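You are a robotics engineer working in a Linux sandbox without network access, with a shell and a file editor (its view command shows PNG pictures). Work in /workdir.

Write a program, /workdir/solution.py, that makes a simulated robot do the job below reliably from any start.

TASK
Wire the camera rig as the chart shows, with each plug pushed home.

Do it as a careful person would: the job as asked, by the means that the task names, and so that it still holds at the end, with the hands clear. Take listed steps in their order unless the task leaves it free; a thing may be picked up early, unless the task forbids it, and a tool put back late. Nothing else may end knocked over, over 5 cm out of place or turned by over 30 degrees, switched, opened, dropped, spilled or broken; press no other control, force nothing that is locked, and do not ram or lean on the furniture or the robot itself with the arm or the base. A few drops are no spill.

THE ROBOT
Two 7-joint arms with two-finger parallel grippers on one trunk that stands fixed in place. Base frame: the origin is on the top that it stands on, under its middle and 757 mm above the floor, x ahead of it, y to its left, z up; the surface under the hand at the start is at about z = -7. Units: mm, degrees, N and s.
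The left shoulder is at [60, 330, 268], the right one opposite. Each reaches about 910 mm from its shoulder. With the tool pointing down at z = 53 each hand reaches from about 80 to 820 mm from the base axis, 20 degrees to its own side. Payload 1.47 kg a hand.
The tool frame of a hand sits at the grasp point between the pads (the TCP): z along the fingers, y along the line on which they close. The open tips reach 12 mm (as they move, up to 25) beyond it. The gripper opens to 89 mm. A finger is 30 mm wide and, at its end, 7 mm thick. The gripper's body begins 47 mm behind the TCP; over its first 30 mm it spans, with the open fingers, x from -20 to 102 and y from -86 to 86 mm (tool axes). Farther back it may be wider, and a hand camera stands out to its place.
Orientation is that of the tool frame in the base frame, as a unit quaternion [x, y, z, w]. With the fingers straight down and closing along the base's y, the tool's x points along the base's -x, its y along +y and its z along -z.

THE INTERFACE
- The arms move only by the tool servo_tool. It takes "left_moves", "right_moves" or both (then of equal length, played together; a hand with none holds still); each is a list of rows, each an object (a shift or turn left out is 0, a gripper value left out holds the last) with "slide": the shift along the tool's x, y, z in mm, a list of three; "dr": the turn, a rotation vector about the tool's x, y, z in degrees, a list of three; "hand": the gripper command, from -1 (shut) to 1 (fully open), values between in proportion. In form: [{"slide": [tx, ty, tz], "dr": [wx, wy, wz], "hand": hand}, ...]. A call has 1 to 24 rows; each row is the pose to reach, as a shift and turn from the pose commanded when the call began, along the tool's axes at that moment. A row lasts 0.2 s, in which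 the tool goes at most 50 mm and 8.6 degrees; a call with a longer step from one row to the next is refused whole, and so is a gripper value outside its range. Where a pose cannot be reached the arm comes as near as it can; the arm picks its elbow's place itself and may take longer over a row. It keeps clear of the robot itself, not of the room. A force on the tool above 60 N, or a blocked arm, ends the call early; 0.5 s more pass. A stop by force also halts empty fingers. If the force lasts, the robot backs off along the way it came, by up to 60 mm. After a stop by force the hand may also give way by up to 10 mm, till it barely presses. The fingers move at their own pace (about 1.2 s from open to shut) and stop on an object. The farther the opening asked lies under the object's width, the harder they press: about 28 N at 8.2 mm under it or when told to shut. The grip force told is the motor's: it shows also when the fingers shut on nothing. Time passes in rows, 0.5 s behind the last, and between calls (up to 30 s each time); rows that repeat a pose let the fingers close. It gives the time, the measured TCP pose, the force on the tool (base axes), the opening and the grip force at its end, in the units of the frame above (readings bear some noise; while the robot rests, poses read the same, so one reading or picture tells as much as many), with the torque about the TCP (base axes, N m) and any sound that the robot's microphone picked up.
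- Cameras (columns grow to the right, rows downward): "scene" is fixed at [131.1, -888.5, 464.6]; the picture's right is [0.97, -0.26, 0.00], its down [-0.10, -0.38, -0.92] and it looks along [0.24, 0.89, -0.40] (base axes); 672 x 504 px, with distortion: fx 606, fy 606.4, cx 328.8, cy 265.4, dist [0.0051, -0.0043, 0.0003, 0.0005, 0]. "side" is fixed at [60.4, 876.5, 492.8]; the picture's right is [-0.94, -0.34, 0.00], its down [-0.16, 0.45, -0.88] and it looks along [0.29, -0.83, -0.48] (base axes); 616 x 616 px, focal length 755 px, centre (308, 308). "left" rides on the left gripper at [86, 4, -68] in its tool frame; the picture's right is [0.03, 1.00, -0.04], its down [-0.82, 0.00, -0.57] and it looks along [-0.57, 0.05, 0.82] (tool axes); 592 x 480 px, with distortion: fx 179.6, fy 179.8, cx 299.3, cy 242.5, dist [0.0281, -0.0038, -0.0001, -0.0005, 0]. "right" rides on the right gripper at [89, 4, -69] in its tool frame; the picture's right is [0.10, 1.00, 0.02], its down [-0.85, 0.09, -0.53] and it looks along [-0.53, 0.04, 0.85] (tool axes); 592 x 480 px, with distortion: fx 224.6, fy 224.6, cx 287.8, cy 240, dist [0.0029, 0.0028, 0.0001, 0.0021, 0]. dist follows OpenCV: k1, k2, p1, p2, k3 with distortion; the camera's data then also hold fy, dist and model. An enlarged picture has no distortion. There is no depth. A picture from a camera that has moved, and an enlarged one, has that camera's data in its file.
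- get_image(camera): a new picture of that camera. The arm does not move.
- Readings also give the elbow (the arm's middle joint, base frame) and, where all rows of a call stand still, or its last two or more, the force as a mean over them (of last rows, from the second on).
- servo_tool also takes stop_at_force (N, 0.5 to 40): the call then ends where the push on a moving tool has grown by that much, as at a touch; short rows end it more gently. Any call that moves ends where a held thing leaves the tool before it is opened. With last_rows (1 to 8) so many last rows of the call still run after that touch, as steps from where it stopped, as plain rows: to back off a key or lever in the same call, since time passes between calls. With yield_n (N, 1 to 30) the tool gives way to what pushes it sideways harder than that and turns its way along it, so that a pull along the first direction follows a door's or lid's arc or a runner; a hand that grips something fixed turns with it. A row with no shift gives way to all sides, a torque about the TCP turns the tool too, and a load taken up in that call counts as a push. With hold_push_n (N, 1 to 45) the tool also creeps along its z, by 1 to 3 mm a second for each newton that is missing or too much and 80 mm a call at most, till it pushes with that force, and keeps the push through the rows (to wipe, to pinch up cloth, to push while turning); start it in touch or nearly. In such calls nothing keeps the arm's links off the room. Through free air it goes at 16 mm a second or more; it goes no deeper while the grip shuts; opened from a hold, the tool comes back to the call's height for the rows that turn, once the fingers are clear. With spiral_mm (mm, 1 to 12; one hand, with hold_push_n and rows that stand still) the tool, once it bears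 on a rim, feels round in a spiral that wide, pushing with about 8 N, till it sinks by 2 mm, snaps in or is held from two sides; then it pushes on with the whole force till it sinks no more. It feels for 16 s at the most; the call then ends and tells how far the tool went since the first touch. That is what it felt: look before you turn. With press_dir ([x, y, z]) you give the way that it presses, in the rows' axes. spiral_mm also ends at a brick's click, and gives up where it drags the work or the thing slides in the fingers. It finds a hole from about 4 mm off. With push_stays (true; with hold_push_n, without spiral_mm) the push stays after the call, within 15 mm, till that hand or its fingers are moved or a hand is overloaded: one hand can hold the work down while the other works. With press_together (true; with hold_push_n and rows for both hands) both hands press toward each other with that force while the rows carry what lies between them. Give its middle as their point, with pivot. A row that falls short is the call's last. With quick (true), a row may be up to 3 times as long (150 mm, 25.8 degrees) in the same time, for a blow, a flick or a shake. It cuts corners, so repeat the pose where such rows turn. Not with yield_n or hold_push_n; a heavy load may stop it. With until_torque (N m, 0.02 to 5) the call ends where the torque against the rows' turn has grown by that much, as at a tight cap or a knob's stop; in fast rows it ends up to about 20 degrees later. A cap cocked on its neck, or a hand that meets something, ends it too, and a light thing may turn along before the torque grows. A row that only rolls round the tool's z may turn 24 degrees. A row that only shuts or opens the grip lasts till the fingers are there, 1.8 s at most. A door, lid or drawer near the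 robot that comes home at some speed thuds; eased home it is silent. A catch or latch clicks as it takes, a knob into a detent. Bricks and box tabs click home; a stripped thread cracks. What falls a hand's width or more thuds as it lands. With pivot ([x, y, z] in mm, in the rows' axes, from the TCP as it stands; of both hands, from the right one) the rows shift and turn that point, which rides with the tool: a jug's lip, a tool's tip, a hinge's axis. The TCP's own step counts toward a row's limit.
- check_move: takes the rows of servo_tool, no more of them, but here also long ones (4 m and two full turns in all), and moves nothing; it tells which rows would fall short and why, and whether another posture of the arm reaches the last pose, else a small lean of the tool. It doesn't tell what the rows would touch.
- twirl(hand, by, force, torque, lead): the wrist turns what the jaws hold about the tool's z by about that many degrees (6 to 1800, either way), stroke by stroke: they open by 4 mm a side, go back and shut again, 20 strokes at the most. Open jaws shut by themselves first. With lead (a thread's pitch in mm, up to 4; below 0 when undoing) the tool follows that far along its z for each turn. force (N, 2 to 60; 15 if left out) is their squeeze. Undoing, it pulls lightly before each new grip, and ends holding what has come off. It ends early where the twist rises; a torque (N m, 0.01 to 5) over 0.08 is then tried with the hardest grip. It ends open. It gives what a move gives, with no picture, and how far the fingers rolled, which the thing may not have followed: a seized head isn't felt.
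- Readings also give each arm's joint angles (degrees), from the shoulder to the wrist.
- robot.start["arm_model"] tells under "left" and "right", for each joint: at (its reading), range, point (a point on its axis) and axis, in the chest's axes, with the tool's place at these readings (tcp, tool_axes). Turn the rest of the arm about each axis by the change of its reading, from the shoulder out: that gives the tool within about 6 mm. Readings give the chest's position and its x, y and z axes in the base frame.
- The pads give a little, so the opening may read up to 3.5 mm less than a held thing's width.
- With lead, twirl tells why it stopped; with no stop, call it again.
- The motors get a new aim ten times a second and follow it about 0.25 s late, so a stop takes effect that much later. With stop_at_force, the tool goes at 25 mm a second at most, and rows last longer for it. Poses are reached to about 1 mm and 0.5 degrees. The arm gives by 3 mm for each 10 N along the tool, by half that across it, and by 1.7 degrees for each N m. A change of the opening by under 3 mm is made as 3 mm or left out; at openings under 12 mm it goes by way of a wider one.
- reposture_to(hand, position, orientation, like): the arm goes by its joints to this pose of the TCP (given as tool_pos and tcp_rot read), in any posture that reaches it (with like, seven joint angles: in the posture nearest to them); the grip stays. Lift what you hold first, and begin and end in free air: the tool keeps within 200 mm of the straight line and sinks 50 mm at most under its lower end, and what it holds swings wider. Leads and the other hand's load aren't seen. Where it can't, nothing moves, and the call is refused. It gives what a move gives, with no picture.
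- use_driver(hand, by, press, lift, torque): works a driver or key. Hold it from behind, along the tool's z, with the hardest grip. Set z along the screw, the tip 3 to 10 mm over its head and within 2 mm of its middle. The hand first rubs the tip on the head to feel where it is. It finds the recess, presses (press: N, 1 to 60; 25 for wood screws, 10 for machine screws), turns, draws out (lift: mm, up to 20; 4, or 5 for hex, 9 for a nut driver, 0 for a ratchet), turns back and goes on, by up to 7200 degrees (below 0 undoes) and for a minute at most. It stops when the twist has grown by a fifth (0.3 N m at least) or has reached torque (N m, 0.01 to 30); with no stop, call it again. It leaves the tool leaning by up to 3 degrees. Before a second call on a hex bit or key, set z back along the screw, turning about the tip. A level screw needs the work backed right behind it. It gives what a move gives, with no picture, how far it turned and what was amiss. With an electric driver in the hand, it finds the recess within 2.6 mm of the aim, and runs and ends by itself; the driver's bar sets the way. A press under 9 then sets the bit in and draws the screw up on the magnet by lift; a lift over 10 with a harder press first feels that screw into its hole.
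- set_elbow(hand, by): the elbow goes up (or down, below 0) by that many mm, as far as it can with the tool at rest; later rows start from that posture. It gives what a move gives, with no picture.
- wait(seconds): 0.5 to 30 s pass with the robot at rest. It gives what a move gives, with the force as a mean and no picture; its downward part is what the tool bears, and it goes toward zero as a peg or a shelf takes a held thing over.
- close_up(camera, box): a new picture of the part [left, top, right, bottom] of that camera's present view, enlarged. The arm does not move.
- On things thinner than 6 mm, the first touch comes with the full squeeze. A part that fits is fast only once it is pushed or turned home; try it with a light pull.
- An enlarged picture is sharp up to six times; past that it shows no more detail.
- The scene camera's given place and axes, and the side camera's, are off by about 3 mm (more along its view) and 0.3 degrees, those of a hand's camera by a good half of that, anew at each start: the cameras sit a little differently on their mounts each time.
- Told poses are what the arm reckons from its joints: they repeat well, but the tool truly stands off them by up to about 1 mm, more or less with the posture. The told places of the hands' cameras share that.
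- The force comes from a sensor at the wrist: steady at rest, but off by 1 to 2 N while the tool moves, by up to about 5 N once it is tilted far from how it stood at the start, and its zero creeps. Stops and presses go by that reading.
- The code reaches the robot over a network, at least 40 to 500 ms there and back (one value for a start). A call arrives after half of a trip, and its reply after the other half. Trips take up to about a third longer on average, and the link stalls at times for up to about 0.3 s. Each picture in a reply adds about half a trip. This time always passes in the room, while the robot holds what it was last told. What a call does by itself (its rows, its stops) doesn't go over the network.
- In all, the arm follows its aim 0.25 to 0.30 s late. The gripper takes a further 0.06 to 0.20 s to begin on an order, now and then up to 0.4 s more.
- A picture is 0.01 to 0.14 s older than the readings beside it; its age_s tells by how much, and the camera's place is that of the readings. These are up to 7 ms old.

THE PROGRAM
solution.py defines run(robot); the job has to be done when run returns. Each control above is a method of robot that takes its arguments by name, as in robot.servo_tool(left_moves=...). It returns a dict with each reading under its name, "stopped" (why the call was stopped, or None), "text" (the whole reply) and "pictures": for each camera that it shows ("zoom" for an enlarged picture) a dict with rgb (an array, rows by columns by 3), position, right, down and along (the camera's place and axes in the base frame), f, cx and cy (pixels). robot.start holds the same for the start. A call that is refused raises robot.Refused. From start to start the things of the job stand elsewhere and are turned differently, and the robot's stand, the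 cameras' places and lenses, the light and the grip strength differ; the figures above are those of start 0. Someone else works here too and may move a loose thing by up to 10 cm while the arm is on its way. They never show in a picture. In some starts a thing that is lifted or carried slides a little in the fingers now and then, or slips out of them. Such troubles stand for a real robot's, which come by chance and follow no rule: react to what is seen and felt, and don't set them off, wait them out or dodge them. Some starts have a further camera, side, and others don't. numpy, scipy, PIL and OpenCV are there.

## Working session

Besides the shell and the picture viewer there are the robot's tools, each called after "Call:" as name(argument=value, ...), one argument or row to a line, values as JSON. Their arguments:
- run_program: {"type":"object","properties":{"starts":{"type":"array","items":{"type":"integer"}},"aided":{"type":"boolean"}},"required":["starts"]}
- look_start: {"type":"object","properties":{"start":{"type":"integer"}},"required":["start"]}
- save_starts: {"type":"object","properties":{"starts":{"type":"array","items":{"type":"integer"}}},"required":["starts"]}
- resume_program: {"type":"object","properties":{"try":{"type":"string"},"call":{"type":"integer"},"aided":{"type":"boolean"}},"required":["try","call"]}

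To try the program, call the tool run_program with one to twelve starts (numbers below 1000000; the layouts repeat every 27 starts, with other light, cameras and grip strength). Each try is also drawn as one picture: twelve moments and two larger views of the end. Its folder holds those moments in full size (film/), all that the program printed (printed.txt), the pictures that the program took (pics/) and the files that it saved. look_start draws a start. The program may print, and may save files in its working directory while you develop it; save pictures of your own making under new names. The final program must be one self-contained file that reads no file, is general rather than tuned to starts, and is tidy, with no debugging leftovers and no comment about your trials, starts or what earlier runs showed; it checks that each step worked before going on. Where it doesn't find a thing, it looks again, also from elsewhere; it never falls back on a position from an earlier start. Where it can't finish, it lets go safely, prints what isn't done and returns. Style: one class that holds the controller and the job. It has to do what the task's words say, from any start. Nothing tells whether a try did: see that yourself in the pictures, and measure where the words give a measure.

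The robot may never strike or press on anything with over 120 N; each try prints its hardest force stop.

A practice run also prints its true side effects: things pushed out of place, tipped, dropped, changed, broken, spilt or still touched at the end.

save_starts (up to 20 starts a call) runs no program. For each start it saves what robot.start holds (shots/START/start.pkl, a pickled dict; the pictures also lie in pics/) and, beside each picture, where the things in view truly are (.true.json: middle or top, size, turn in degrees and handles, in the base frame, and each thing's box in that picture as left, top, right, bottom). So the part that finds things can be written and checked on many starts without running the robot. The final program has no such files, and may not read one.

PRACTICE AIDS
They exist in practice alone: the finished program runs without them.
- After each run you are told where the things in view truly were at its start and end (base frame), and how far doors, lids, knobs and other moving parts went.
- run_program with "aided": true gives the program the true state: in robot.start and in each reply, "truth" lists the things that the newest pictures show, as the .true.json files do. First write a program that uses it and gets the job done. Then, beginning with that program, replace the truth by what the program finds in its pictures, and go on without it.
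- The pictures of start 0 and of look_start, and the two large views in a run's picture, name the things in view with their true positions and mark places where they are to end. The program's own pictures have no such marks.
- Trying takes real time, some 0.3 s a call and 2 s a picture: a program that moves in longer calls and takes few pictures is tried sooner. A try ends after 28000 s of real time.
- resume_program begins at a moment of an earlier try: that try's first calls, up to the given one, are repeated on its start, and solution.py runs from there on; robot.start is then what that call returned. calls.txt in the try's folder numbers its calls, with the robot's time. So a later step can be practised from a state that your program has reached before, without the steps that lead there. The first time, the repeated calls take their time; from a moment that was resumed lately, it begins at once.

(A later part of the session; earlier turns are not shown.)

```bash
cd /workdir && sed -n 286,430p src/c_job.py
```

```text
    # Choosing how to take a plug.

    def open_sockets(self, colour):
        """A lead's sockets that have no plug yet, from right to left."""
        return sorted((socket for socket in self.sockets if socket.colour == colour and not socket.filled),
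                      key=lambda socket: self.in_rig(socket.place)[1])

    def filled_sockets(self, colour):
        return [socket for socket in self.sockets if socket.colour == colour and socket.filled]

    def slack(self, colour, place, behind):
        """The length that a lead has to spare with a point that far behind its loose plug at the place."""
        return CORD_LENGTH - behind - sum(distance(place, socket.place) for socket in self.filled_sockets(colour))

    def home_pose(self, socket):
        return shifted(make_pose(socket.place, self.yaw), -BODY_LENGTH / 2 * self.scale)

    def seat_pose(self, socket, like):
        """The hand's pose with a well held plug home in the socket, wound like the given pose."""
        return wound(shifted(self.home_pose(socket), -GRIP_BACK, up=GRIP_HEIGHT - BODY_HEIGHT / 2), like[3])

    def hand_for(self, socket):
        """The hand on a socket's side of the rig, and its pose for the plug in that socket."""
        return "left" if socket.place[1] > 0 else "right", self.seat_pose(socket, self.home_pose(socket))

    def on_mat(self, pose, opening):
        """The pose at the height at which the hand all but touches the mat."""
        return shifted(pose, up=self.origin[2] + GRIP_HEIGHT - TIP_REACH - hand_outline(pose, opening)[:, 2].min())

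    def body_grip(self, lying):
        """The hand's pose for the body of a plug, tilted as that is."""
        pitch = np.clip(lying[4], -25, 15)
        pose = make_pose(lying[:3] + turn(lying[3], pitch) @ [-GRIP_BACK, 0, GRIP_HEIGHT - BODY_HEIGHT / 2 - 2],
                         lying[3], pitch)
        return at_height(pose, max(pose[2], self.on_mat(pose, 0)[2]))

    def corner_grip(self, lying):
        """The pose of a hand that leans ahead, to get at a plug near the robot with its fingers' corners."""
        return self.on_mat(make_pose(lying[:3], lying[3], LEAN), 0)

    def cord_grip(self, cord):
        return make_pose([*cord[:2], self.origin[2] + TIP_REACH], cord[2])

    def clears_rig(self, pose, opening):
        """Whether the hand can come straight down to a pose, past the rig and the seated plugs."""
        depth, across, height = self.in_rig(hand_outline(pose, opening)).T
        hit = (depth > -5) & (height < 88) | (depth > 15) & (np.abs(across) > 250) & (height < 118)
        for socket in self.sockets:
            if socket.filled:
                reach = np.where(depth > -BODY_LENGTH - 4, PLUGS[socket.colour].width / 2 + 2, 5)
                hit |= (depth > -45) & (np.abs(across - self.in_rig(socket.place)[1]) < reach) & (height < 42)
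        return not hit.any()

    def ways_to_take(self, plug, socket):
        """Ways to take a plug, best first: by its body, by a corner, or by its cord to get it into the clear."""
        strangers, under = clutter(plug.plan, plug, plug.cord), buried(plug)
        hemmed_in = len(under) or covered(strangers, plug.plan, flat(plug.pose), -30, 20, (-20, 20)) > 30
        misses = sum(part != "cord" and distance(place, plug.pose) < 45 for part, place in self.misses)
        trouble = 13 * is_overlaid(plug) + misses * (12 if hemmed_in else 6)
        grips = [(trouble, self.body_grip(plug.pose), "body", 0), (trouble + 4, self.corner_grip(plug.pose), "corner", 0)]
        for k in range(4, min(len(plug.cord), 36), 2):
            point, behind = plug.cord[k], BODY_LENGTH / 2 + BOOT_LENGTH + k * CORD_STEP
            cost = 4.5 + 0.8 * self.goes + behind / 60 + covered(strangers, plug.plan, point, -18, 18, (-17, 17)) / 40
            cost += 5 * ramp(self.slack(plug.colour, point, behind), 70, 10)
            cost += 4 * sum(part == "cord" and distance(place, point) < 15 for part, place in self.misses)
            cost += (2.0 if behind < max(under) + 20 else -2.5 * (misses > 0)) if len(under) else 0
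            grips.append((cost, self.cord_grip(point), "cord", behind))
        ways = []
        for cost, grip, part, behind in grips if plug.score else grips[2:]:
            passed = under[under < behind]
            back_out = passed.max() + BODY_LENGTH + PLUGS[plug.colour].pin if len(passed) else 0
            for hand, pose in holds(grip) if self.clears_rig(grip, PLUGS[plug.colour].width + 4) else []:
                onward = strain(hand, self.seat_pose(socket, pose))
                direct = part == "body" and onward <= 1
                effort = strain(hand, pose) + abs(pose[3]) / 900 + stretch(hand, pose) / 1000
                ways.append(Record(hand=hand, grip=pose, part=part, direct=direct, roll=0.0, back_out=back_out,
                                   behind=behind, drag=behind > 70 or not plug.score,
                                   cost=cost + effort + (onward if direct else 2.5)))
        enough = min((way.cost for way in ways if not way.drag), default=np.inf)
        for way in (way for way in ways if way.drag):
            way.cost += max(0, self.free_place(way, plug, socket).cost - 80) / 100 if way.cost < enough else 3
        return sorted(ways, key=lambda way: way.cost)

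    def places_for(self, way, plug, socket):
        """Places (x, y, heading) to which a plug might be carried or dragged, and what each one costs."""
        leads = clutter(plug.plan, plug, plug.cord)
        if way.drag:
            lengths, bends = lattice(np.arange(30, 220, 15), span(60, 10)).T
            bearings = np.radians(heading(way.grip - plug.pose) + bends)
            along = np.c_[np.cos(bearings), np.sin(bearings)]
            places = flat(plug.pose) + np.c_[along * lengths[:, None], bends]
            paths = np.linspace(way.grip[:2], places[:, :2] + along * distance(way.grip, plug.pose), 120)
            crossed = read(leads, cells(plug.plan, paths)).sum(0) * np.linalg.norm(paths[1] - paths[0], axis=1)
            extra = lengths - max(way.back_out, 60 if plug.score else 130)
            costs = np.maximum(-3 * extra, 0.4 * extra) + 1.5 * np.abs(bends) + 8 * crossed
            costs += 500 * ~self.is_mat(np.c_[paths[-1], 0 * bends])
        else:
            spots = self.from_rig(lattice(np.arange(-255, -70, 20), np.arange(-460, 461, 20), [0]))
            places = np.concatenate([np.c_[spots[:, :2], np.full(len(spots), self.yaw + off)] for off in (0, -30, 30)])
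            costs = 0.4 * np.abs(np.linalg.norm(places[:, :2] - plug.pose[:2], axis=1) - 80)
            costs += np.abs(places[:, 2] - self.yaw) + 0.5 * np.linalg.norm(places[:, :2] - socket.place[:2], axis=1)
        costs += covered(leads, plug.plan, places, -40, 30, (-30, 30), 2.0)
        return places, costs + 3 * np.maximum(0, self.in_rig(places)[:, 0] + 75) + 500 * ~self.is_mat(places)

    def free_place(self, way, plug, socket):
        """A pose in which the hand leaves the plug in the clear, for a grip that reaches the socket, and its cost."""
        places, costs = self.places_for(way, plug, socket)
        offset = (way.grip - plug.pose)[:3] @ turn(plug.pose[3])
        pitches = (0, LEAN) if way.drag else (LEAN if way.part == "corner" else 0,)
        best = Record(cost=NO_PLACE, pose=way.grip)
        for k, pitch in product(np.argsort(costs)[:600], pitches):
            if costs[k] >= best.cost:
                break
            lying = make_pose([*places[k, :2], plug.pose[2]], places[k, 2])
            pose = make_pose(shifted(lying, *offset)[:3], way.grip[3] + wrap(lying[3] - plug.pose[3]), pitch, way.roll)
            if self.slack(plug.colour, pose, way.behind) < 0 or strain(way.hand, pose) > 0.8:
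                continue
            onward = any(strain(hand, grip) < 0.5 and strain(hand, self.seat_pose(socket, grip)) <= 1
                         for hand, grip in holds(self.body_grip(lying)))
            cost = costs[k] + abs(pitch) + (0 if onward else 150 if way.drag else 600)
            if cost < best.cost and self.clears_rig(self.on_mat(pose, WIDE_OPENING), WIDE_OPENING):
                best = Record(cost=cost, pose=self.on_mat(pose, WIDE_OPENING))
        return best

    # Handling a plug.

    def fetch(self, plug, socket):
        """Grips a plug or its cord in the best way that works, and gives that way; None if it missed."""
        kind = PLUGS[plug.colour]
        for way in self.ways_to_take(plug, socket)[:8]:
            if not self.bring(way.hand, at_height(way.grip, self.origin[2] + HOVER_HEIGHT)):
                continue
            if way.part == "cord":
                plan = self.close_plan(self.view_of(way.hand, shifted(way.grip, up=-TIP_REACH)), way.grip)
                found = find_cord(plan, plug.colour, flat(way.grip))
                if found is None:
                    continue
                exact, grip, width, wary = plug, self.cord_grip(found), CORD + 4, True
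                cord = [flat(shifted(grip, ahead)) for ahead in span(20, 5)]
            else:
                exact = self.close_look(way.hand, plug)
                if exact is None:
                    break
                plan, cord, wary = exact.plan, exact.cord, is_overlaid(exact)
```

```bash
cd /workdir && sed -n 1,300p src/a_vision.py
```

```text
"""Wires the camera rig: six leads, each from its device to its socket on the controller.

The hand cameras find the rig, its sockets and the loose plugs. Each plug is taken from above,
measured in the fingers, felt into its socket and pushed till it snaps; then it is looked at.
Lengths are in mm, angles in degrees and forces in N. The rig's frame has its origin on the mat
under the middle of the controller's face, x into the rig and y to the left. A pose is
(x, y, z, yaw, pitch, roll); a level hand has its fingers down and its camera behind them, and a
hand's yaw counts the whole turns of its wrist.
"""

from itertools import combinations, permutations, product
from types import SimpleNamespace as Record

import cv2
import numpy as np
from scipy import ndimage
from scipy.optimize import least_squares
from scipy.spatial.transform import Rotation

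# The robot.
HANDS = ("left", "right")
SIDE = {"left": 1, "right": -1}
OTHER = {"left": "right", "right": "left"}
SHOULDER = {"left": np.array([60.0, 330.0]), "right": np.array([60.0, -330.0])}
FINGERS_DOWN = np.diag([-1.0, 1.0, -1.0])
FULL_OPENING = 89.0
TIP_REACH = 25.0
FINGER_WIDTH, FINGER_THICKNESS = 31.0, 7.0
UP = np.array([0.0, 0.0, 1.0])

# The parts at their nominal size; all of them share one scale, which is measured.
BODY_LENGTH, BOOT_LENGTH, BODY_HEIGHT = 32.0, 10.3, 12.5
CORD, CORD_LENGTH = 4.0, 400.0
JACK = Record(round=True, width=12.6, pin=29.2, hole=(7.1, 7.1))
USB = Record(round=False, width=18.0, pin=9.0, hole=(12.75, 5.25))
BARREL = Record(round=True, width=12.6, pin=9.5, hole=(6.25, 6.25))
NETWORK = Record(round=False, width=18.0, pin=13.0, hole=(12.45, 8.75))
SMALL_JACK = Record(round=True, width=12.6, pin=13.5, hole=(4.25, 4.25))
PLUGS = {"red": JACK, "blue": USB, "black": BARREL, "green": NETWORK, "white": USB, "yellow": SMALL_JACK}
# Against the mat: the hue, how far that may be off, and the strength.
TINTS = {"red": (8, 22, 1.0), "yellow": (72, 20, 1.1), "green": (126, 22, 0.72), "blue": (238, 34, 0.48)}

# The rig from left to right, which is the chart from top to bottom.
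SOCKET_KINDS = (JACK, USB, BARREL, NETWORK, USB, SMALL_JACK)
DEVICE_NAMES = ("STOP BUTTON", "CAMERA A", "POWER", "NETWORK", "CAMERA B", "LOAD CELL")
PORT_NAMES = ("STOP", "USB 1", "DC IN", "LAN", "USB 2", "FORCE")
DEVICE_PLACES = np.array([390.0, 295.0, 200.0, -200.0, -295.0, -390.0])
PORT_PLACES = np.array([105.0, 63.0, 21.0, -21.0, -63.0, -105.0])
SOCKET_HEIGHT = 33.0

# The way of working.
REACH = (200.0, 690.0)  # from the shoulder, with the fingers straight down
ARM_ROOM = 160.0  # from the other shoulder
TWIST = (-35.0, 385.0)  # of the hand, outward from the line from the shoulder
GRIP_BACK = 9.0  # of the fingers' middle behind the body's middle
GRIP_HEIGHT, CARRY_HEIGHT, HOVER_HEIGHT = 26.0, 80.0, 150.0  # of the TCP over the mat
LEAN = -20.0  # the pitch of a hand that works near the robot's foot
NO_PLACE = 2000.0  # the cost of finding no place for a plug
WIDE_OPENING = 38.0  # for letting go on the mat
TOUCH_FORCE, DRAG_FORCE, SNAG_FORCE, PUSH_FORCE = 4.0, 6.0, 10.0, 48.0
CORD_STEP = 5.0  # between the points of a traced cord


# ---------------------------------------------------------------------------------- geometry

def turn(yaw, pitch=0.0, roll=0.0):
    """Axes with x toward the heading yaw, the nose up by pitch and the left side up by roll."""
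    return Rotation.from_euler("ZYX", np.stack([yaw, -pitch, roll], -1), degrees=True).as_matrix()


def angles(axes):
    return Rotation.from_matrix(axes).as_euler("ZYX", degrees=True) * [1, -1, 1]


def make_pose(place, yaw, pitch=0.0, roll=0.0):
    return np.r_[place, yaw, pitch, roll].astype(float)


def shifted(pose, ahead=0.0, left=0.0, up=0.0):
    return pose + np.r_[turn(pose[3]) @ [ahead, left, up], 0, 0, 0]


def at_height(pose, z):
    return np.r_[pose[:2], z, pose[3:]]


def flat(pose):
    """A pose as seen from above: (x, y, heading)."""
    return pose[[0, 1, 3]]


def distance(one, other):
    """The distance between two points or poses, as seen from above."""
    return float(np.linalg.norm(one[:2] - other[:2]))


def heading(vector):
    return float(np.degrees(np.arctan2(vector[1], vector[0])))


def wrap(angle, middle=0.0):
    return (angle - middle + 180.0) % 360.0 - 180.0 + middle


def ramp(value, zero, one):
    return np.clip((value - zero) / (one - zero), 0.0, 1.0)


def lattice(*axes):
    """Every combination of the values given for each axis, as rows."""
    return np.stack(np.meshgrid(*axes, indexing="ij"), -1).reshape(-1, len(axes)).astype(float)


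def span(reach, step):
    return np.arange(-reach, reach + step / 2, step)


def intersect(rays):
    """The point nearest to rays that are given as (origin, point on the ray)."""
    matrix, vector = np.zeros((3, 3)), np.zeros(3)
    for origin, point in rays:
        way = (point - origin) / np.linalg.norm(point - origin)
        across = np.eye(3) - np.outer(way, way)
        matrix += across
        vector += across @ origin
    return np.linalg.solve(matrix, vector)


# ----------------------------------------------------------------------------------- cameras

def make_view(picture, tcp, tool):
    """A hand camera's picture with its lens, its pose and the tool's pose."""
    return Record(
        rgb=np.asarray(picture["rgb"]),
        position=np.array(picture["position"], float),
        axes=np.array([picture["right"], picture["down"], picture["along"]], float),
        focal=np.array([picture["f"], picture.get("fy", picture["f"])], float),
        centre=np.array([picture["cx"], picture["cy"]], float),
        dist=np.array(picture.get("dist", np.zeros(5)), float),
        tcp=tcp,
        tool=tool,
    )


def remount(view, error):
    """The view with its camera shifted and turned by six numbers in the tool's axes."""
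    fixed = Record(**vars(view))
    fixed.position = view.position + view.tool @ error[:3]
    fixed.axes = view.axes @ Rotation.from_rotvec(view.tool @ error[3:], degrees=True).as_matrix().T
    return fixed


def project(view, points):
    local = (np.asarray(points, float) - view.position) @ view.axes.T
    flat = np.clip(local[..., :2] / np.maximum(local[..., 2:], 1e-3), -2.2, 2.2)
    if view.dist.any():
        k1, k2, p1, p2, k3 = view.dist
        x, y = flat[..., 0], flat[..., 1]
        r = np.minimum(x * x + y * y, 5.0)
        gain = 1 + r * (k1 + r * (k2 + r * k3))
        flat = np.stack([x * gain + 2 * p1 * x * y + p2 * (r + 2 * x * x),
                         y * gain + p1 * (r + 2 * y * y) + 2 * p2 * x * y], -1)
    return flat * view.focal + view.centre


def read(image, pixels):
    """The values of a one-channel image at (column, row) positions."""
    return ndimage.map_coordinates(image, [pixels[..., 1], pixels[..., 0]], order=1, mode="nearest")


def rectify(view, points):
    """The colours at a grid of points, and which of the points show above the finger tips."""
    pixels = project(view, points).astype(np.float32)
    height, width = view.rgb.shape[:2]
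    seen = np.all((pixels > 1) & (pixels < [width - 2, height - 2]), axis=-1)
    rays = (points - view.position) @ view.tool
    eye = (view.position - view.tcp) @ view.tool
    seen &= rays[..., 0] * (TIP_REACH + 2 - eye[2]) > (FINGER_WIDTH / 2 + 2 - eye[0]) * rays[..., 2]
    return cv2.remap(view.rgb.astype(np.float32), pixels[..., 0], pixels[..., 1], cv2.INTER_LINEAR), seen


def mount_error(view, opening):
    """How far the camera is off its given pose, from the open fingers' outline; None if unclear."""
    edges = []
    for side in (-1, 1):
        pad = side * opening / 2
        edges += [([15.0, pad + side * 7.1, z], [0, side, 0], [0, 0, 1]) for z in np.linspace(-3, 7, 8)]
        edges += [([15.0, pad + side * y, 9.66], [0, 0, 1], [0, 1, 0]) for y in np.linspace(3.6, 6, 5)]
        edges += [([x, pad, 10.65], [0, -side, 0], [1, 0, 0]) for x in np.linspace(-9, 9, 10)]
        edges += [([-15.47, pad, z], [0, -side, 0], [0, 0, 1]) for z in np.linspace(-14, 4, 8)]
    points, outward, along = (np.array(part, float) @ view.tool.T for part in zip(*edges))
    points += view.tcp
    light = cv2.GaussianBlur(view.rgb.astype(np.float32).mean(-1) + 20, (0, 0), 0.7)

    shifts = lattice(*[span(6.75, 0.75)] * 3)
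    moved = points - (shifts @ view.tool.T)[:, None]
    ratio = read(light, project(view, moved + 0.8 * outward)) / read(light, project(view, moved - 0.8 * outward))
    error = np.r_[shifts[np.minimum(np.log(ratio), 0.7).mean(1).argmax()], 0, 0, 0]

    def misfit(trial, found, normal):
        off = ((project(remount(view, trial), points) - found) * normal).sum(1)
        return np.r_[off / 0.4, trial[:3] / 2.0, trial[3:] / 0.2]

    for reach in (1.5, 0.8):
        fixed, steps = remount(view, error), span(reach, 0.05)
        profiles = read(light, project(fixed, points[:, None] + steps[:, None] * outward[:, None]))
        slope = ndimage.gaussian_filter1d(profiles, 3, axis=1, order=1, mode="nearest")
        found = project(fixed, points + steps[slope.argmax(1), None] * outward)
        normal = (project(fixed, points + along) - project(fixed, points))[:, ::-1] * [1, -1]
        normal /= np.linalg.norm(normal, axis=1, keepdims=True)
        fit = least_squares(misfit, error, loss="soft_l1", args=(found, normal))
        error = fit.x
    return error if np.percentile(np.abs(fit.fun[:-6]), 70) < 1.5 else None


# ------------------------------------------------------------------------------------ the rig

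def rough_rig(views):
    """Finds the dark controller between two pale devices from above: (score, face's middle, yaw)."""
    step, best = 3.0, (-np.inf, None, None)
    ahead, left = np.meshgrid(np.arange(270, 750, step), np.arange(-620, 620, step), indexing="ij")

    def patch(image, depth, offset, half_depth, half_width):
        mean = cv2.blur(image, (int(2 * half_width / step) | 1, int(2 * half_depth / step) | 1))
        return np.roll(mean, (-round(depth / step), -round(offset / step)), (0, 1))

    for yaw in span(24, 1.0):
        points = np.stack([ahead, left, np.full_like(ahead, 63.0)], -1) @ turn(yaw).T
        total, count = np.zeros(ahead.shape, np.float32), np.zeros(ahead.shape, np.float32)
        for view in views:
            colours, seen = rectify(view, points)
            light = np.log(colours.mean(-1) + 5)
            total += (light - np.median(light[seen])) * seen
            count += seen
        light = total / np.maximum(count, 1)
        score = 0.3 * (patch(light, -35, 0, 10, 130) + patch(light, 85, 0, 10, 130)) - patch(light, 33, 0, 33, 128)
        for place in DEVICE_PLACES[2:4]:
            score += 0.3 * patch(light, 35, place, 35, 37) - 0.1 * patch(light, 85, place, 10, 37)
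        score, points = score[15:-35, 90:-90], points[15:-35, 90:-90]
        at = np.unravel_index(score.argmax(), score.shape)
        if score[at] > best[0]:
            best = (float(score[at]), points[at] * [1, 1, 0], float(yaw))
    return best


def chart_colours(view, strip):
    """The leads' colours in the chart's rows, from a strip of points down its middle; None if unclear."""
    colours, _ = rectify(view, strip)
    r, g, b = np.log((colours + 8.0) / (np.median(colours, axis=(0, 1)) + 8.0)).mean(1).T
    tints = ndimage.gaussian_filter1d([r - 2 * g + b, g - np.maximum(r, b), b - np.maximum(r, g)], 2)
    red, green, blue = tints.argmax(1)
    if tints.max(1).min() < 0.15 or green <= red:
        return None
    row = round(3 * (blue - red) / (green - red))
    upper, lower = ("blue", "white") if row == 1 else ("white", "blue")
    return ("red", upper, "black", "green", lower, "yellow") if row in (1, 4) else None


def socket_match(view, middle, axes, kind, dark_face, reach, step):
    """How well a socket's hole and rim match at each place on the face within reach (across, up)."""
    margin = [int((size / 2 + 3.6) / step) for size in kind.hole]
    y, z = np.meshgrid(*[np.arange(-n, n + 1) * step for n in margin])
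    if kind.round:
        outside = np.hypot(y, z) - kind.hole[0] / 2
    else:
        outside = np.maximum(np.abs(y) - kind.hole[0] / 2, np.abs(z) - kind.hole[1] / 2)
    rim, face = (0.5 + 0.5 * np.tanh((outside - edge) / 0.35) for edge in (0.0, 0.7))
    y, z = np.meshgrid(*[np.arange(-n - round(r / step), n + round(r / step) + 1) * step
                         for n, r in zip(margin, reach)])
    colours, _ = rectify(view, middle + np.stack([0 * y, y, z], -1) @ axes.T)
    image, pattern = (colours.mean(-1), rim - 0.85 * face) if dark_face else (colours.max(-1), rim + 0.15 * face)
    return cv2.matchTemplate(image, pattern.astype(np.float32), cv2.TM_CCOEFF_NORMED)


def find_socket(view, guess, axes, kind, dark_face, reach):
    """The socket's middle on the face through guess, and how well it matches. axes bear the scale."""
    step = 0.1 if reach < 5 else 0.2
    match = socket_match(view, guess, axes, kind, dark_face, (reach, reach), step)
    row, column = np.unravel_index(match.argmax(), match.shape)
    offset = np.array([0, column - match.shape[1] // 2, row - match.shape[0] // 2]) * step
    return guess + axes @ offset, float(match.max())


def find_port_row(view, middle, axes):
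    """Rough places of the controller's six sockets on a face that is only roughly known."""
    step = 0.4
    matches = [cv2.dilate(socket_match(view, middle, axes, kind, True, (160, 36), step), np.ones((5, 5)))
               for kind in SOCKET_KINDS]
    best, places = -np.inf, None
    for stretch, slant in lattice(1 + span(0.14, 0.01), span(0.05, 0.01)):
        offsets = np.outer(PORT_PLACES, [0, stretch, slant])
        total = sum(np.roll(match, (-round(z / step), -round(y / step)), (0, 1))
                    for match, (_, y, z) in zip(matches, offsets))
        if total.max() > best:
            best = total.max()
            row, column = np.unravel_index(total.argmax(), total.shape)
            places = offsets + np.array([0, column - total.shape[1] // 2, row - total.shape[0] // 2]) * step
    return middle + places @ axes.T
```

```bash
cd /workdir && sed -n 300,540p src/a_vision.py; cat src/z_debug.py
```

```text
def fit_ports(views, origin, yaw):
    """Triangulates the controller's sockets: their places, the rig's yaw and scale; None if unclear."""
    scale = 1.0
    guesses = [find_port_row(view, origin + SOCKET_HEIGHT * UP, turn(yaw)) for view in views]
    for _ in range(3):
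        found = [[find_socket(view, place, turn(yaw) * scale, kind, True, 3.0)
                  for place, kind in zip(places, SOCKET_KINDS)] for view, places in zip(views, guesses)]
        points = np.array([intersect([(view.position, row[k][0]) for view, row in zip(views, found)])
                           for k in range(len(SOCKET_KINDS))])
        middle = points.mean(0)
        line = PORT_PLACES @ (points - middle) / (PORT_PLACES @ PORT_PLACES)
        scale, yaw = float(np.linalg.norm(line)), heading(line) - 90.0
        guesses = [middle + np.outer(PORT_PLACES, line)] * len(views)
    quality = np.median([match for row in found for _, match in row])
    if quality < 0.6 or np.abs(points - guesses[0]).max() > 1.0 or abs(scale - 1) > 0.1:
        return None
    return Record(places=guesses[0], yaw=yaw, scale=scale)


def fit_device_socket(views, guess, axes, kind):
    """Triangulates a device's socket near guess; None if unclear."""
    found = [find_socket(view, guess, axes, kind, False, 8.0) for view in views]
    place = intersect([(view.position, point) for view, (point, _) in zip(views, found)])
    return place if min(match for _, match in found) > 0.45 and np.linalg.norm(place - guess) < 7 else None


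# ---------------------------------------------------------------------------------- the leads

def colour_shares(rgb, mat):
    """For each lead, a number that is 0 for the mat, in shade too, and 1 for the lead's colour."""
    r, g, b = np.moveaxis(np.log((rgb + 8.0) / (mat + 8.0)), -1, 0)
    light, strength, hue = (r + g + b) / 3, np.hypot(r - g, g - b), np.degrees(np.arctan2(g - b, r - g))
    shares = {colour: ramp(strength / full, 0.3, 0.65) * ramp(np.abs(wrap(hue - middle)), off + 12, off)
              for colour, (middle, off, full) in TINTS.items()}
    grey = ramp(r - b, 0.07, 0.16) * ramp(strength, 0.55, 0.42) * ramp(np.abs(r - 2 * g + b), 0.3, 0.18)
    dark = ramp(r - b, -0.02, 0.06) * ramp(strength, 0.5, 0.38) * ramp(light, -0.55, -0.8)
    return {**shares, "white": grey * ramp(light, -0.05, 0.2), "black": np.maximum(grey * ramp(light, -0.2, -0.5), dark)}


def mat_extent(colours, seen, step):
    """Which cells of a view from above lie within the edges of the mat."""
    logs = np.log(cv2.blur(colours, (5, 5)) + 8.0)
    blueness = logs[..., 2] - logs[..., 0]
    like_mat = seen & (np.abs(blueness - np.median(blueness[seen][::7])) < 0.1)
    solid = cv2.findNonZero(cv2.morphologyEx(like_mat.astype(np.uint8), cv2.MORPH_OPEN, np.ones([int(8 / step)] * 2)))
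    hull = cv2.fillConvexPoly(np.zeros(seen.shape, np.uint8), cv2.convexHull(solid), 1)
    return seen & (cv2.erode(hull | ~seen, np.ones((3, 3))) > 0)


def make_plan(views, origin, yaw, depth, across, step, is_mat):
    """A view from straight above of the level through origin, with each lead's share of each cell."""
    x, y = np.meshgrid(np.arange(*depth, step), np.arange(*across, step))
    points = origin + np.stack([x, y, 0 * x], -1) @ turn(yaw).T
    plan = Record(corner=points[0, 0], axes=turn(yaw), step=step, points=points, eye=views[0].position,
                  shares={colour: np.zeros(x.shape, np.float32) for colour in PLUGS})
    on_mat = is_mat(points)
    for view in views:
        colours, seen = rectify(view, points)
        seen &= on_mat
        if seen.sum() * step ** 2 < 2500:
            continue
        seen = mat_extent(colours, seen, step)
        colours[~seen] = np.median(colours[seen][::7], axis=0)
        small = cv2.resize(colours, None, fx=step / 3, fy=step / 3, interpolation=cv2.INTER_AREA)
        small = cv2.medianBlur(np.pad(small, ((20, 20), (20, 20), (0, 0)), "reflect").astype(np.uint8), 41)
        mat = cv2.resize(cv2.blur(small.astype(np.float32), (5, 5))[20:-20, 20:-20], x.shape[::-1])
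        for colour, share in colour_shares(cv2.GaussianBlur(colours, (0, 0), 0.7), mat).items():
            plan.shares[colour][seen] = share[seen]
    return plan


def cells(plan, points):
    """(column, row) in a plan of points in the base frame."""
    return (points[..., :2] - plan.corner[:2]) @ plan.axes[:2, :2] / plan.step


def placed(poses, outline):
    """The points of an outline (ahead, left) at a pose (x, y, heading), or at each of many."""
    angle = np.radians(poses[..., 2:3])
    cos, sin = np.cos(angle), np.sin(angle)
    return np.stack([poses[..., 0:1] + cos * outline[:, 0] - sin * outline[:, 1],
                     poses[..., 1:2] + sin * outline[:, 0] + cos * outline[:, 1]], -1)


def erase(image, plan, pose, back, front, half_width):
    """Clears a rectangle at a pose (x, y, heading) in an image of the plan."""
    corners = np.array([[back, -half_width], [back, half_width], [front, half_width], [front, -half_width]])
    cv2.fillConvexPoly(image, cells(plan, placed(pose, corners)).round().astype(np.int32), 0)


def plug_pattern(kind, scale):
    """Points round a plug's middle, and weights that add up to about 1.3 where it lies."""
    half, side = BODY_LENGTH / 2, kind.width / 2
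    parts = [
        (lattice(np.linspace(1 - half, half - 1, 11), np.linspace(0.9 - side, side - 0.9, 5)), 1.0),
        (lattice(-half - np.arange(2, 21, 2), [-1, 1]), 0.35),
        (lattice(np.linspace(2 - half, half - 2, 8), [-side - 1.5, side + 1.5]), -0.3),
        (lattice(-half - np.array([4, 7, 10]), [-5.2, 5.2]), -0.25),
        (lattice(half + np.array([1.5, 3.5, 7, 12, 17]), [-4, -1.3, 1.3, 4]), -0.4),
    ]
    weights = np.concatenate([np.full(len(points), weight / len(points)) for points, weight in parts])
    return np.concatenate([points for points, _ in parts]) * scale, weights


def find_plugs(plan, colour, scale):
    """The plugs of that colour in a plan, best first, each with its body's middle and its heading."""
    share, kind, plugs = plan.shares[colour].copy(), PLUGS[colour], []
    outline, weights = plug_pattern(kind, scale)

    def scores(poses):
        return read(share, cells(plan, placed(poses, outline))) @ weights

    stride = max(1, round(2.0 / plan.step))
    for _ in range(4):
        bulk = cv2.GaussianBlur(share, (0, 0), 5.0 / plan.step)[::stride, ::stride].ravel()
        thickest = np.argsort(-bulk)[:600]
        seeds = plan.points[::stride, ::stride].reshape(-1, 3)[thickest[bulk[thickest] > 0.5], :2]
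        if not len(seeds):
            break
        trials = np.concatenate([np.c_[seeds, np.full(len(seeds), angle)] for angle in range(0, 360, 10)])
        pose = trials[scores(trials).argmax()]
        for step in (1.0, 0.5, 0.25):
            trials = pose + lattice(span(2 * step, step), span(2 * step, step), span(6 * step, 2 * step))
            fits = scores(trials)
            pose = trials[fits > fits.max() - 0.004].mean(0)
        if fits.max() < 0.75:
            break
        erase(share, plan, pose, -BODY_LENGTH / 2 - 2, BODY_LENGTH / 2 + 2, kind.width / 2 + 0.5)
        erase(share, plan, pose, -BODY_LENGTH / 2 - BOOT_LENGTH - 4, 0, 4.5)
        plugs.append(Record(colour=colour, pose=make_pose([*pose[:2], plan.corner[2]], wrap(pose[2])),
                            score=float(fits.max()), plan=plan))
    return sorted(plugs, key=lambda plug: -plug.score)


def plug_parts(kind, scale):
    """Points that span a plug's body, boot, pin and first bit of cord, round the body's middle."""
    bearings = np.radians(np.arange(7.5, 360, 15))
    circle = np.c_[np.cos(bearings), np.sin(bearings)]

    def ring(x, size, is_round):
        half = np.broadcast_to(size, 2) / 2
        radius = half[0] if is_round else 1.0
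        return np.c_[np.full(len(circle), x), circle * radius + np.sign(circle) * (half - radius)]

    end, body, pin = BODY_LENGTH / 2, np.array([kind.width, BODY_HEIGHT]), np.array(kind.hole) - 0.75
    parts = [
        [ring(side * (end - back), body - 2 + 2 * back, kind.round) for side in (-1, 1) for back in (0, 1)],
        [ring(-end, 7.9, True), ring(-end - BOOT_LENGTH, 5.2, True)],
        [ring(end + kind.pin - back, pin - (back == 0) * 1.5 * kind.round, kind.round) for back in (0, 1, kind.pin)],
        [ring(-end, CORD, True), ring(-end - 3 * BOOT_LENGTH, CORD, True)],
    ]
    return [np.concatenate(rings) * scale for rings in parts]


def plug_outline(view, kind, scale, middle, axes):
    """Points of a plug, in its own frame, that make its outline in a view, and their outward ways."""
    hulls, points, normals = [], [], []
    for part in plug_parts(kind, scale):
        pixels = project(view, middle + part @ axes.T).astype(np.float32)
        order = cv2.convexHull(pixels, returnPoints=False)[:, 0]
        hulls.append((part[np.r_[order, order[0]]], pixels[np.r_[order, order[0]]]))
    per_mm = view.focal[0] / ((middle - view.position) @ view.axes[2])
    for corners, pixels in hulls[:3]:
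        run = np.r_[0, np.cumsum(np.linalg.norm(np.diff(pixels, axis=0), axis=1))]
        for at in np.arange(0.1, run[-1], 0.8 * per_mm):
            k = np.searchsorted(run, at) - 1
            part, way = (at - run[k]) / (run[k + 1] - run[k]), pixels[k + 1] - pixels[k]
            normal = np.array([way[1], -way[0]]) / np.linalg.norm(way) * per_mm
            outside = (pixels[k] + part * way + 0.7 * normal).tolist()
            if all(cv2.pointPolygonTest(other, outside, False) < 0 for _, other in hulls):
                points.append(corners[k] + part * (corners[k + 1] - corners[k]))
                normals.append(normal)
    return np.array(points), np.array(normals)


def edge_meter(view, middle, axes):
    """A function that tells how strong the edges from a thing to the mat are, at pixels of a view."""
    logs = np.log(cv2.GaussianBlur(view.rgb.astype(np.float32), (0, 0), 1.0) + 8.0)
    images = [logs.mean(-1), 2 * (logs[..., 0] - logs[..., 1]), 2 * (logs[..., 1] - logs[..., 2])]
    behind = project(view, middle + lattice(np.arange(-55, -18, 3), span(40, 3), [0]) @ axes.T)
    light = read(images[0], behind)
    images = [image - np.median(read(image, behind)[light >= np.percentile(light, 25)]) for image in images]
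    solid = np.maximum(ramp(np.hypot(*images[1:]), 0.1, 0.36), ramp(images[0], -0.8, -1.2))

    def contrast(at, outward, reach):
        step = sum((read(image, at + reach * outward) - read(image, at - reach * outward)) ** 2 for image in images)
        return np.sqrt(step) * ramp(read(solid, at - 0.8 * outward) - read(solid, at + 0.8 * outward), 0.1, 0.45)

    return contrast


def fit_plug(views, kind, scale, guess, trials, doubt, held=False):
    """Fits a plug's outline to the edges in the views; the sides of a held plug don't count.

    trials are rough changes of the guessed pose to start from, in its own axes; doubt is how far
    each of the six may well be off. Gives the pose, the change and the share of the outline seen.
    """
    base = turn(*guess[3:])
    meters = [edge_meter(view, guess[:3], base) for view in views]

    def moved(change):
        return guess[:3] + change[..., :3] @ base.T, base @ turn(*change[..., 3:].T)

    def outline(view, change):
        points, normals = plug_outline(view, kind, scale, *moved(change))
        shank = np.abs(points[:, 0] / scale - (BODY_LENGTH + kind.pin) / 2) < kind.pin / 2 - 3
        keep = ~(held & (shank | (np.abs(points[:, 1]) > kind.width / 2 * scale - 1.2)))
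        return points[keep], normals[keep]

    def pixels(view, points, change):
        middle, axes = moved(change)
        return project(view, middle[..., None, :] + points @ np.swapaxes(axes, -1, -2))

    def misfit(change, edges):
        offs = [((pixels(edge.view, edge.points, change) - edge.found) * edge.normals).sum(1)
                / (edge.normals ** 2).sum(1) for edge in edges]
        return np.concatenate([edge.weight * np.arctan(off / 0.5) for edge, off in zip(edges, offs)] + [change / doubt])

    rough = -0.003 * ((trials / doubt) ** 2).sum(1)
    for view, contrast in zip(views, meters):
        points, normals = outline(view, trials.mean(0))
        rough += ramp(contrast(pixels(view, points[::2], trials), normals[::2], 0.7), 0.1, 0.4).mean(1)
    change = trials[rough.argmax()]
    for reach in (1.5, 1.0, 0.6):
        edges, steps = [], span(reach, 0.05)
        for view, contrast in zip(views, meters):
            points, normals = outline(view, change)
            lines = pixels(view, points, change)[:, None] + steps[:, None] * normals[:, None]
            profiles = ndimage.gaussian_filter1d(contrast(lines, normals[:, None], 0.3), 2, axis=1)
            best = profiles.argmax(1)
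            edges.append(Record(view=view, points=points, normals=normals, found=lines[np.arange(len(best)), best],
                                weight=ramp(profiles.max(1), 0.08, 0.25), near=np.abs(steps[best]) < 0.5))
        change = least_squares(misfit, change, args=(edges,), max_nfev=15).x
    middle, axes = moved(change)
    return Record(pose=make_pose(middle, *angles(axes)), change=change,
                  seen=float(np.mean([(edge.weight * edge.near).mean() for edge in edges])))


# ===== development layer =====
import pickle as _pk, time as _time, traceback as _tb
np.set_printoptions(precision=1, suppress=True, linewidth=250)
_D = dict(call=0, ev=[], t=0.0, truth=None, job=None, log=None)

def _log(*a):
    if _D['log'] is None: _D['log'] = open('log.txt', 'w')
    print(f"[{_D['call']} {_D['t']:.0f}]", *a, file=_D['log'], flush=True)

def _fmt(x):
    if isinstance(x, Record):
        return '{' + ' '.join(f'{k}={_fmt(v)}' for k, v in vars(x).items() if k not in ('plan', 'seen_from', 'cord', 'axes', 'rgb', 'shares', 'points', 'view')) + '}'
    if isinstance(x, (list, tuple)): return '[' + ', '.join(_fmt(v) for v in x) + ']'
    if isinstance(x, (float, np.floating)): return f'{x:.2f}'
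    return ' '.join(str(x).split())

class _Spy:
    def __init__(s, robot): s._r = robot; s.start = robot.start; s.Refused = robot.Refused
    def __getattr__(s, name):
        def call(**kw):
            _D['call'] += 1
            try: r = getattr(s._r, name)(**kw)
            except Exception as e:
                _log('REFUSED', name, e); raise
            if r.get('time') is not None: _D['t'] = r['time']
            for p in r.get('pictures', {}).values(): p['call'] = _D['call']
            if r.get('pictures'): _D['truth'] = r.get('truth')
            if name == 'check_move' and 'short' in r['text']: _log('   check', r['text'][:300].replace('\n', ' '))
            if name in ('servo_tool', 'reposture_to', 'wait'):
                h = kw.get('hand') or ('left' if 'left_moves' in kw else 'right')
                extra = [l[:110] for l in r['text'].split('\n') if not l.startswith(('left_', 'right_', 'chest', 'time', 'stops so far')) and 'joints allow' not in l]
                _log('   .', h[0], len(kw.get(h + '_moves', [])), {k: v for k, v in kw.items() if k in ('stop_at_force', 'hold_push_n', 'spiral_mm')} or '',
                     r[h + '_tool_pos'], 'F', r[h + '_ft_force'], 'w', r[h + '_gripper_width'], r[h + '_gripper_force'], 'J', [round(a) for a in r[h + '_joint angles']], *extra)
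            return r
        return call

def _lite(v): return Record(**{k: x for k, x in vars(v).items() if k != 'rgb'})
_make_view, _make_plan, _fit_plug, _landings = make_view, make_plan, fit_plug, landings
def make_view(p, *a):
    v = _make_view(p, *a); v.call = p.get('call', 0); return v
def _rig():
    j = _D['job']; return Record(origin=j.origin, yaw=j.yaw, scale=j.scale, sockets=[Record(**vars(s)) for s in j.sockets])
def make_plan(views, *a):
    _D['ev'].append(dict(tag='plan', call=_D['call'], views=[_lite(v) for v in views], args=a[:-1], rig=_rig(), truth=_D['truth'], where=_D['where'][-1])); return _make_plan(views, *a)
def _true(pose, kind, scale, guess):
    T = [t for t in _D['truth'] or [] if 'plug' in t['name']]; off = scale * (kind.pin - 10.3) / 2
    c = pose[:3] + turn(*pose[3:])[:, 0] * off
    T = [t for t in T if np.linalg.norm(t['centre'] - c) < 11]
    if T:
        t = min(T, key=lambda t: np.linalg.norm(t['centre'] - c)); dy = wrap(t.get('yaw', 0) + 90 - guess[3])
        return np.r_[(t['centre'] - guess[:3]) @ turn(*guess[3:]) - [off, 0, 0], dy, t.get('tilt', 90) - 90 - guess[4]]
def _record(views, kind, scale, guess, f, held=False):
    tr = _true(f.pose, kind, scale, guess)
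    _log('  fit', _D['where'][-1], np.r_[(f.pose - guess)[:3] @ turn(*guess[3:]), wrap((f.pose - guess)[3:])], f'{f.seen:.2f}', 'true', tr)
    _D['ev'].append(dict(tag='fit', call=_D['call'], views=[_lite(v) for v in views], kind=kind, scale=scale, guess=guess, fit=Record(pose=f.pose.copy(), seen=f.seen), true=tr, where=_D['where'][-1], colour=_D.get('colour')))
def fit_plug(views, kind, scale, guess, trials, doubt, held=False):
    f = _fit_plug(views, kind, scale, guess, trials, doubt, held)
    if _D['where'][-1] != 'close_look': _record(views, kind, scale, guess, f)
    return f
_fit_loose_plug = fit_loose_plug
def fit_loose_plug(views, kind, scale, guess):
    f = _fit_loose_plug(views, kind, scale, guess); _record(views, kind, scale, guess, f); return f
def landings(plan, plug, cord, grip, width, slide):
    w = _landings(plan, plug, cord, grip, width, slide)
    _log('  landing', round(float(covered(clutter(plan, plug, cord), plan, flat(grip), -17, 17, (-w[0][1] / 2 - 8, w[0][1] / 2 + 8)))), (w[0][0] - grip)[:3] @ turn(grip[3]), round(w[0][1] - width, 1))
    _D['ev'].append(dict(tag='landing', call=_D['call'], way=(0, *w[0]), grip=grip)); return w
_D['where'] = ['']
def _wrap(name, show_args, show_result):
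    fn = getattr(RigWirer, name, None)
    if fn is None: return
    def method(self, *a, **k):
        if name == 'wire': _D['colour'] = a[0]
        if show_args: _log('>', name, _fmt(a))
        _D['where'].append(name); r = fn(self, *a, **k); _D['where'].pop()
        if show_result: _log('<', name, _fmt(r))
        if name == 'plug_in': _pk.dump(_D['ev'], open('ev.pkl', 'wb'))
        return r
    setattr(RigWirer, name, method)
for _n in ('overview',): _wrap(_n, 0, 0)
for _n in ('wire', 'plug_in', 'lay_down', 'press_home'): _wrap(_n, 1, 0)
for _n in ('search', 'close_look', 'look_in_hand', 'gap', 'fetch', 'grip', 'carry', 'insert', 'choose_order', 'free_place', 'read_chart', 'push', 'hidden_plugs', 'check_plugs'): _wrap(_n, 0, 1)

_guarded = RigWirer.guarded
def _g(self, step, *a):
    if step == self.clear_hands: return _guarded(self, step, *a)
    def traced(*a):
        try: return step(*a)
        except Exception: _log('EXC', _tb.format_exc()); raise
    return _guarded(self, traced, *a)
RigWirer.guarded = _g

def run(robot):
    t = _time.time(); c = _time.process_time(); job = _D['job'] = RigWirer(_Spy(robot))
    try: job.run()
    except Exception: print(_tb.format_exc()[-700:]); _log(_tb.format_exc())
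    _log('END', _fmt(_rig()), job.mounts, 'real', round(_time.time() - t), 'cpu', round(_time.process_time() - c))
    _pk.dump(_D['ev'], open('ev.pkl', 'wb'))
```

```bash
cd /workdir && sed -n 270,286p src/c_job.py; cat tmp/lg.sh; tmp/lg.sh 16.25 200 240 | cut -c1-260
```

```text
        trials[:, 2] += GRIP_BACK * np.sin(np.radians(trials[:, 4]))
        fit = fit_plug([view], kind, self.scale, guess, trials, np.array([4, 0.5, 1.6, 1, 8, 2]), held=True)
        middle, pitch = (fit.pose[:3] - pose[:3]) @ axes, fit.change[4]
        tip = middle + turn(*fit.change[3:])[:, 0] * (BODY_LENGTH / 2 + kind.pin) * self.scale
        well = fit.seen > 0.35 and -20 < pitch < 10 and 3 < middle[0] < 20 and self.has(way.hand, kind.width)
        return Record(tip=tip, pitch=pitch) if well else None

    def gap(self, socket):
        """How far a plug stands out of its socket, as seen from above; None if it doesn't show."""
        home, kind = self.home_pose(socket), PLUGS[socket.colour]
        hand, seat = self.hand_for(socket)
        self.bring(hand, at_height(seat, self.origin[2] + HOVER_HEIGHT))
        view = self.picture(hand, home[:3] + lattice([-60, 20], [-30, 30], [0]) @ turn(self.yaw).T)
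        fit = fit_plug([view], kind, self.scale, home, lattice(np.arange(-kind.pin, 4), span(2, 1), *[[0]] * 4),
                       np.array([10, 2, 0.3, 2, 1, 2]))
        return -fit.change[0] if fit.seen > 0.2 else None

#!/bin/bash
# lg.sh run from to
d=$(printf "/workdir/runs/%03d_start%s" ${1%.*} ${1#*.})
awk -F'[][ ]' -v a=$2 -v b=$3 '$2>=a && $2<=b' $d/log.txt | sed -E "s/(left|right) joints allow a turn[^]]*\]//; s/stops so far[^N]*N//; s/$([ -z "$4" ] && echo 'J \[[^]]*\]' || echo ZZZ)//; s/'stop_at_force': //; s/ +/ /g; s/\((left|right) hand\): //; s/the force on the tool changed by as much as was asked.*/FORCE/; s/the (left|right) tool went since the first touch/went/; s/, / /g" | cut -c1-210
[200 351] fit close_look [-1.7 -0.6 -0.3 -0.9 -1.2 0.1] 0.87 true [-1.9 -0.5 -0.4 -0.8 0. ]
[200 351] < close_look {colour=white pose=[362.8 -40.1 6.4 4.9 0. 0.1]}
[200 351] landing 8 [0. 0. 0.] 9.0
[202 352] . r 1 [344.7 40.9 151.3] F [-0.1 0.1 0.3] w 27.6 0.0 
[203 354] . r 6 [354.7 -40.8 48.4] F [-0.1 -0.8 0.6] w 27.6 0.1 
[204 357] . r 9 {4.0} [353.7 -40.8 26.4] F [0.0 -0.4 0.5] w 27.6 0.0 
[205 358] . r 1 [353.7 -40.8 26.5] F [0.1 -0.5 0.8] w 18.4 28.4 
[205 358] < grip True
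[205 358] < fetch {hand=right grip=[353.8 -40.8 26.2 4.9 0. 0. ] part=body direct=True roll=0.00 back_out=0 behind=0 drag=False cost=0.42 slide=0.00 middle=[ 9. -0. -20.1]}
[206 363] . r 7 {10.0} [366.8 -66.1 52.6] F [-0.3 -0.1 0.3] w 18.4 28.1 
[206 363] < carry True
[207 363] fit look_in_hand [-1. -0. 1.3 0.1 -3.9 0. ] 0.74 true [-0. -0. -0.5 0.5 0.2]
[207 363] < look_in_hand {tip=[ 33.4 0. -20.5] pitch=-3.85}
[208 366] . r 6 {10.0} [416.6 -70.1 53.5] F [-0.8 -0.3 -0.1] w 18.4 28.2 
[209 369] . r 12 {4.0} [425.2 -70.7 53.5] F [0.6 -0.3 -0.7] w 18.4 27.8 stopped in row 12 FORCE
[210 386] . r 3 {'hold_push_n': 6.0 'spiral_mm': 4} [428.9 -72.4 53.8] F [-7.1 6.7 8.0] w 18.4 28.1 went: [2.6 -1.7 -0.1]
[211 387] . r 1 [428.8 -72.0 52.8] F [-10.5 8.4 7.0] w 18.4 27.9 
[212 388] . r 1 [429.5 -71.6 51.2] F [-14.4 8.0 7.5] w 18.4 28.2 
[213 388] . r 1 [430.6 -71.8 50.0] F [-17.9 8.7 5.8] w 18.4 27.5 
[214 389] . r 1 [432.9 -71.8 48.5] F [-19.1 8.6 4.9] w 18.4 27.7 
[215 390] . r 1 [434.8 -71.9 47.8] F [-19.9 9.1 5.1] w 18.4 28.3 
[216 391] . r 1 [436.4 -72.3 47.3] F [-22.2 9.0 6.3] w 18.4 27.3 
[217 392] . r 1 [437.9 -72.4 46.9] F [-25.9 9.0 9.2] w 18.4 27.7 
[218 393] . r 1 [438.2 -72.4 46.7] F [-30.5 8.3 10.5] w 18.4 27.4 
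[219 393] . r 1 [438.1 -72.4 46.7] F [-22.1 7.8 8.4] w 18.4 28.3 
[220 394] . r 1 [437.9 -72.4 46.5] F [-18.2 7.4 9.6] w 18.4 28.4 
[221 395] . r 1 [437.9 -72.4 46.6] F [-13.7 8.5 7.5] w 18.4 28.1 
[221 395] < push False
[222 399] . r 15 [371.9 -71.7 49.2] F [-0.5 -0.2 0.1] w 18.4 27.2 
[223 399] fit look_in_hand [-6.5 0.3 0.9 0.1 4. -0.3] 0.82 true [-10.2 -0.3 3.9 -0.2 4. ]
[223 399] < look_in_hand None
[223 399] < insert False
[223 399] < free_place {cost=74.13 pose=[358.1 -0.5 26.2 -7.1 0. 0. ]}
[223 399] > lay_down [right [358.1 -0.5 26.2 -7.1 0. 0. ] [353.7 -40.8 26.5 4.9 0.2 -0. ]]
[224 405] . r 9 {10.0} [358.6 -1.0 38.0] F [0.2 -0.1 0.2] w 18.4 28.3 
[224 405] < carry True
[225 407] . r 4 {10.0} [358.2 -1.1 27.4] F [-0.5 0.1 0.1] w 18.4 27.9 
[226 408] . r 1 [358.1 -1.2 27.3] F [-0.4 0.0 0.4] w 38.4 0.1 
[227 414] . r 14 {np.float64(6.0)} [358.6 -0.6 151.0] F [-0.2 -0.1 0.1] w 38.4 0.1 
[228 416] . r 8 [329.1 -149.3 379.7] F [0.5 -0.4 -0.2] w 38.4 0.0 
[230 416] < search [{colour=white pose=[ 377.2 -244.8 6.4 -45.8 0. 0. ] score=1.35} {colour=white pose=[362.3 0.3 6.4 14.6 0. 0. ] score=1.32}]
[230 416] < free_place {cost=16.08 pose=[ 137.3 -109.3 26.2 -17.8 0. 0. ]}
[230 416] < free_place {cost=16.08 pose=[ 137.3 -109.3 26.2 -17.8 0. 0. ]}
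[230 416] < free_place {cost=16.13 pose=[ 126.1 -109.7 26.2 -11.8 0. 0. ]}
[230 416] < free_place {cost=16.13 pose=[ 126.1 -109.7 26.2 -11.8 0. 0. ]}
[230 416] < free_place {cost=16.15 pose=[ 114.5 -111.8 26.2 -5.8 0. 0. ]}
[230 416] < free_place {cost=16.15 pose=[ 114.5 -111.8 26.2 -5.8 0. 0. ]}
[230 416] < free_place {cost=16.48 pose=[ 102.9 -114.4 26.2 -2.8 0. 0. ]}
[230 416] < free_place {cost=16.48 pose=[ 102.9 -114.4 26.2 -2.8 0. 0. ]}
[230 416] < free_place {cost=1.22 pose=[117.9 -69.4 26.2 -12.8 0. 0. ]}
[230 416] < free_place {cost=1.22 pose=[117.9 -69.4 26.2 -12.8 0. 0. ]}
[230 416] < free_place {cost=1.19 pose=[106.4 -69.9 26.2 -12.8 0. 0. ]}
[230 416] < free_place {cost=1.19 pose=[106.4 -69.9 26.2 -12.8 0. 0. ]}
[230 416] < free_place {cost=1.08 pose=[ 95.9 -68.4 26.2 -21.8 0. 0. ]}
[230 416] < free_place {cost=1.08 pose=[ 95.9 -68.4 26.2 -21.8 0. 0. ]}
[230 416] < free_place {cost=1.10 pose=[ 86.7 -64.2 26.2 -30.8 0. 0. ]}
[230 416] < free_place {cost=1.10 pose=[ 86.7 -64.2 26.2 -30.8 0. 0. ]}
[230 416] > plug_in [{colour=white pose=[ 377.2 -244.8 6.4 -45.8 0. 0. ] score=1.35} {name=CAMERA B colour=white place=[ 434.2 -304.1 33.3] filled=False}]
[230 416] < free_place {cost=16.08 pose=[ 137.3 -109.3 26.2 -17.8 0. 0. ]}
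[230 416] < free_place {cost=16.08 pose=[ 137.3 -109.3 26.2 -17.8 0. 0. ]}
[230 416] < free_place {cost=16.13 pose=[ 126.1 -109.7 26.2 -11.8 0. 0. ]}
[230 416] < free_place {cost=16.13 pose=[ 126.1 -109.7 26.2 -11.8 0. 0. ]}
[230 416] < free_place {cost=16.15 pose=[ 114.5 -111.8 26.2 -5.8 0. 0. ]}
[230 416] < free_place {cost=16.15 pose=[ 114.5 -111.8 26.2 -5.8 0. 0. ]}
[230 416] < free_place {cost=16.48 pose=[ 102.9 -114.4 26.2 -2.8 0. 0. ]}
[230 416] < free_place {cost=16.48 pose=[ 102.9 -114.4 26.2 -2.8 0. 0. ]}
[230 416] < free_place {cost=1.22 pose=[117.9 -69.4 26.2 -12.8 0. 0. ]}
[230 416] < free_place {cost=1.22 pose=[117.9 -69.4 26.2 -12.8 0. 0. ]}
[230 416] < free_place {cost=1.19 pose=[106.4 -69.9 26.2 -12.8 0. 0. ]}
[230 416] < free_place {cost=1.19 pose=[106.4 -69.9 26.2 -12.8 0. 0. ]}
[230 416] < free_place {cost=1.08 pose=[ 95.9 -68.4 26.2 -21.8 0. 0. ]}
[230 416] < free_place {cost=1.08 pose=[ 95.9 -68.4 26.2 -21.8 0. 0. ]}
[230 416] < free_place {cost=1.10 pose=[ 86.7 -64.2 26.2 -30.8 0. 0. ]}
[230 416] < free_place {cost=1.10 pose=[ 86.7 -64.2 26.2 -30.8 0. 0. ]}
[231 419] . r 7 [279.7 -165.3 151.3] F [-0.5 -0.3 0.6] w 38.4 0.0 
[232 419] landing 1 [0. 0. 0.] 9.0
[234 421] . r 1 [279.6 -165.5 150.9] F [-0.6 -0.3 0.6] w 17.6 0.0 
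[235 422] . r 4 [281.0 -164.4 47.2] F [0.3 -0.5 -0.3] w 17.6 0.2 
[236 425] . r 9 {4.0} [280.5 -165.0 25.2] F [0.0 0.1 0.4] w 17.6 0.1 stopped in row 9 FORCE
[237 426] . r 1 [280.4 -165.0 25.2] F [-0.2 -0.1 0.1] w 2.8 28.2 
[237 426] < grip True
[237 426] < fetch {hand=right grip=[ 280.6 -164.6 25.2 -27.8 0. 0. ] part=cord direct=False roll=0.00 back_out=147.30 behind=126.30 drag=True cost=9.31 slide=0.00}
[237 426] < free_place {cost=16.08 pose=[ 137.8 -108.3 26.2 -17.8 0. 0. ]}
[238 433] . r 16 {6.0} [137.0 -107.9 35.5] F [-0.1 0.0 -0.3] w 2.8 27.9 
[239 434] . r 1 [137.1 -107.9 35.4] F [0.1 -0.2 -0.1] w 20.0 0.0 
[240 440] . r 13 {np.float64(6.0)} [137.9 -108.1 150.7] F [-0.3 -0.1 -0.3] w 20.0 0.0 
```

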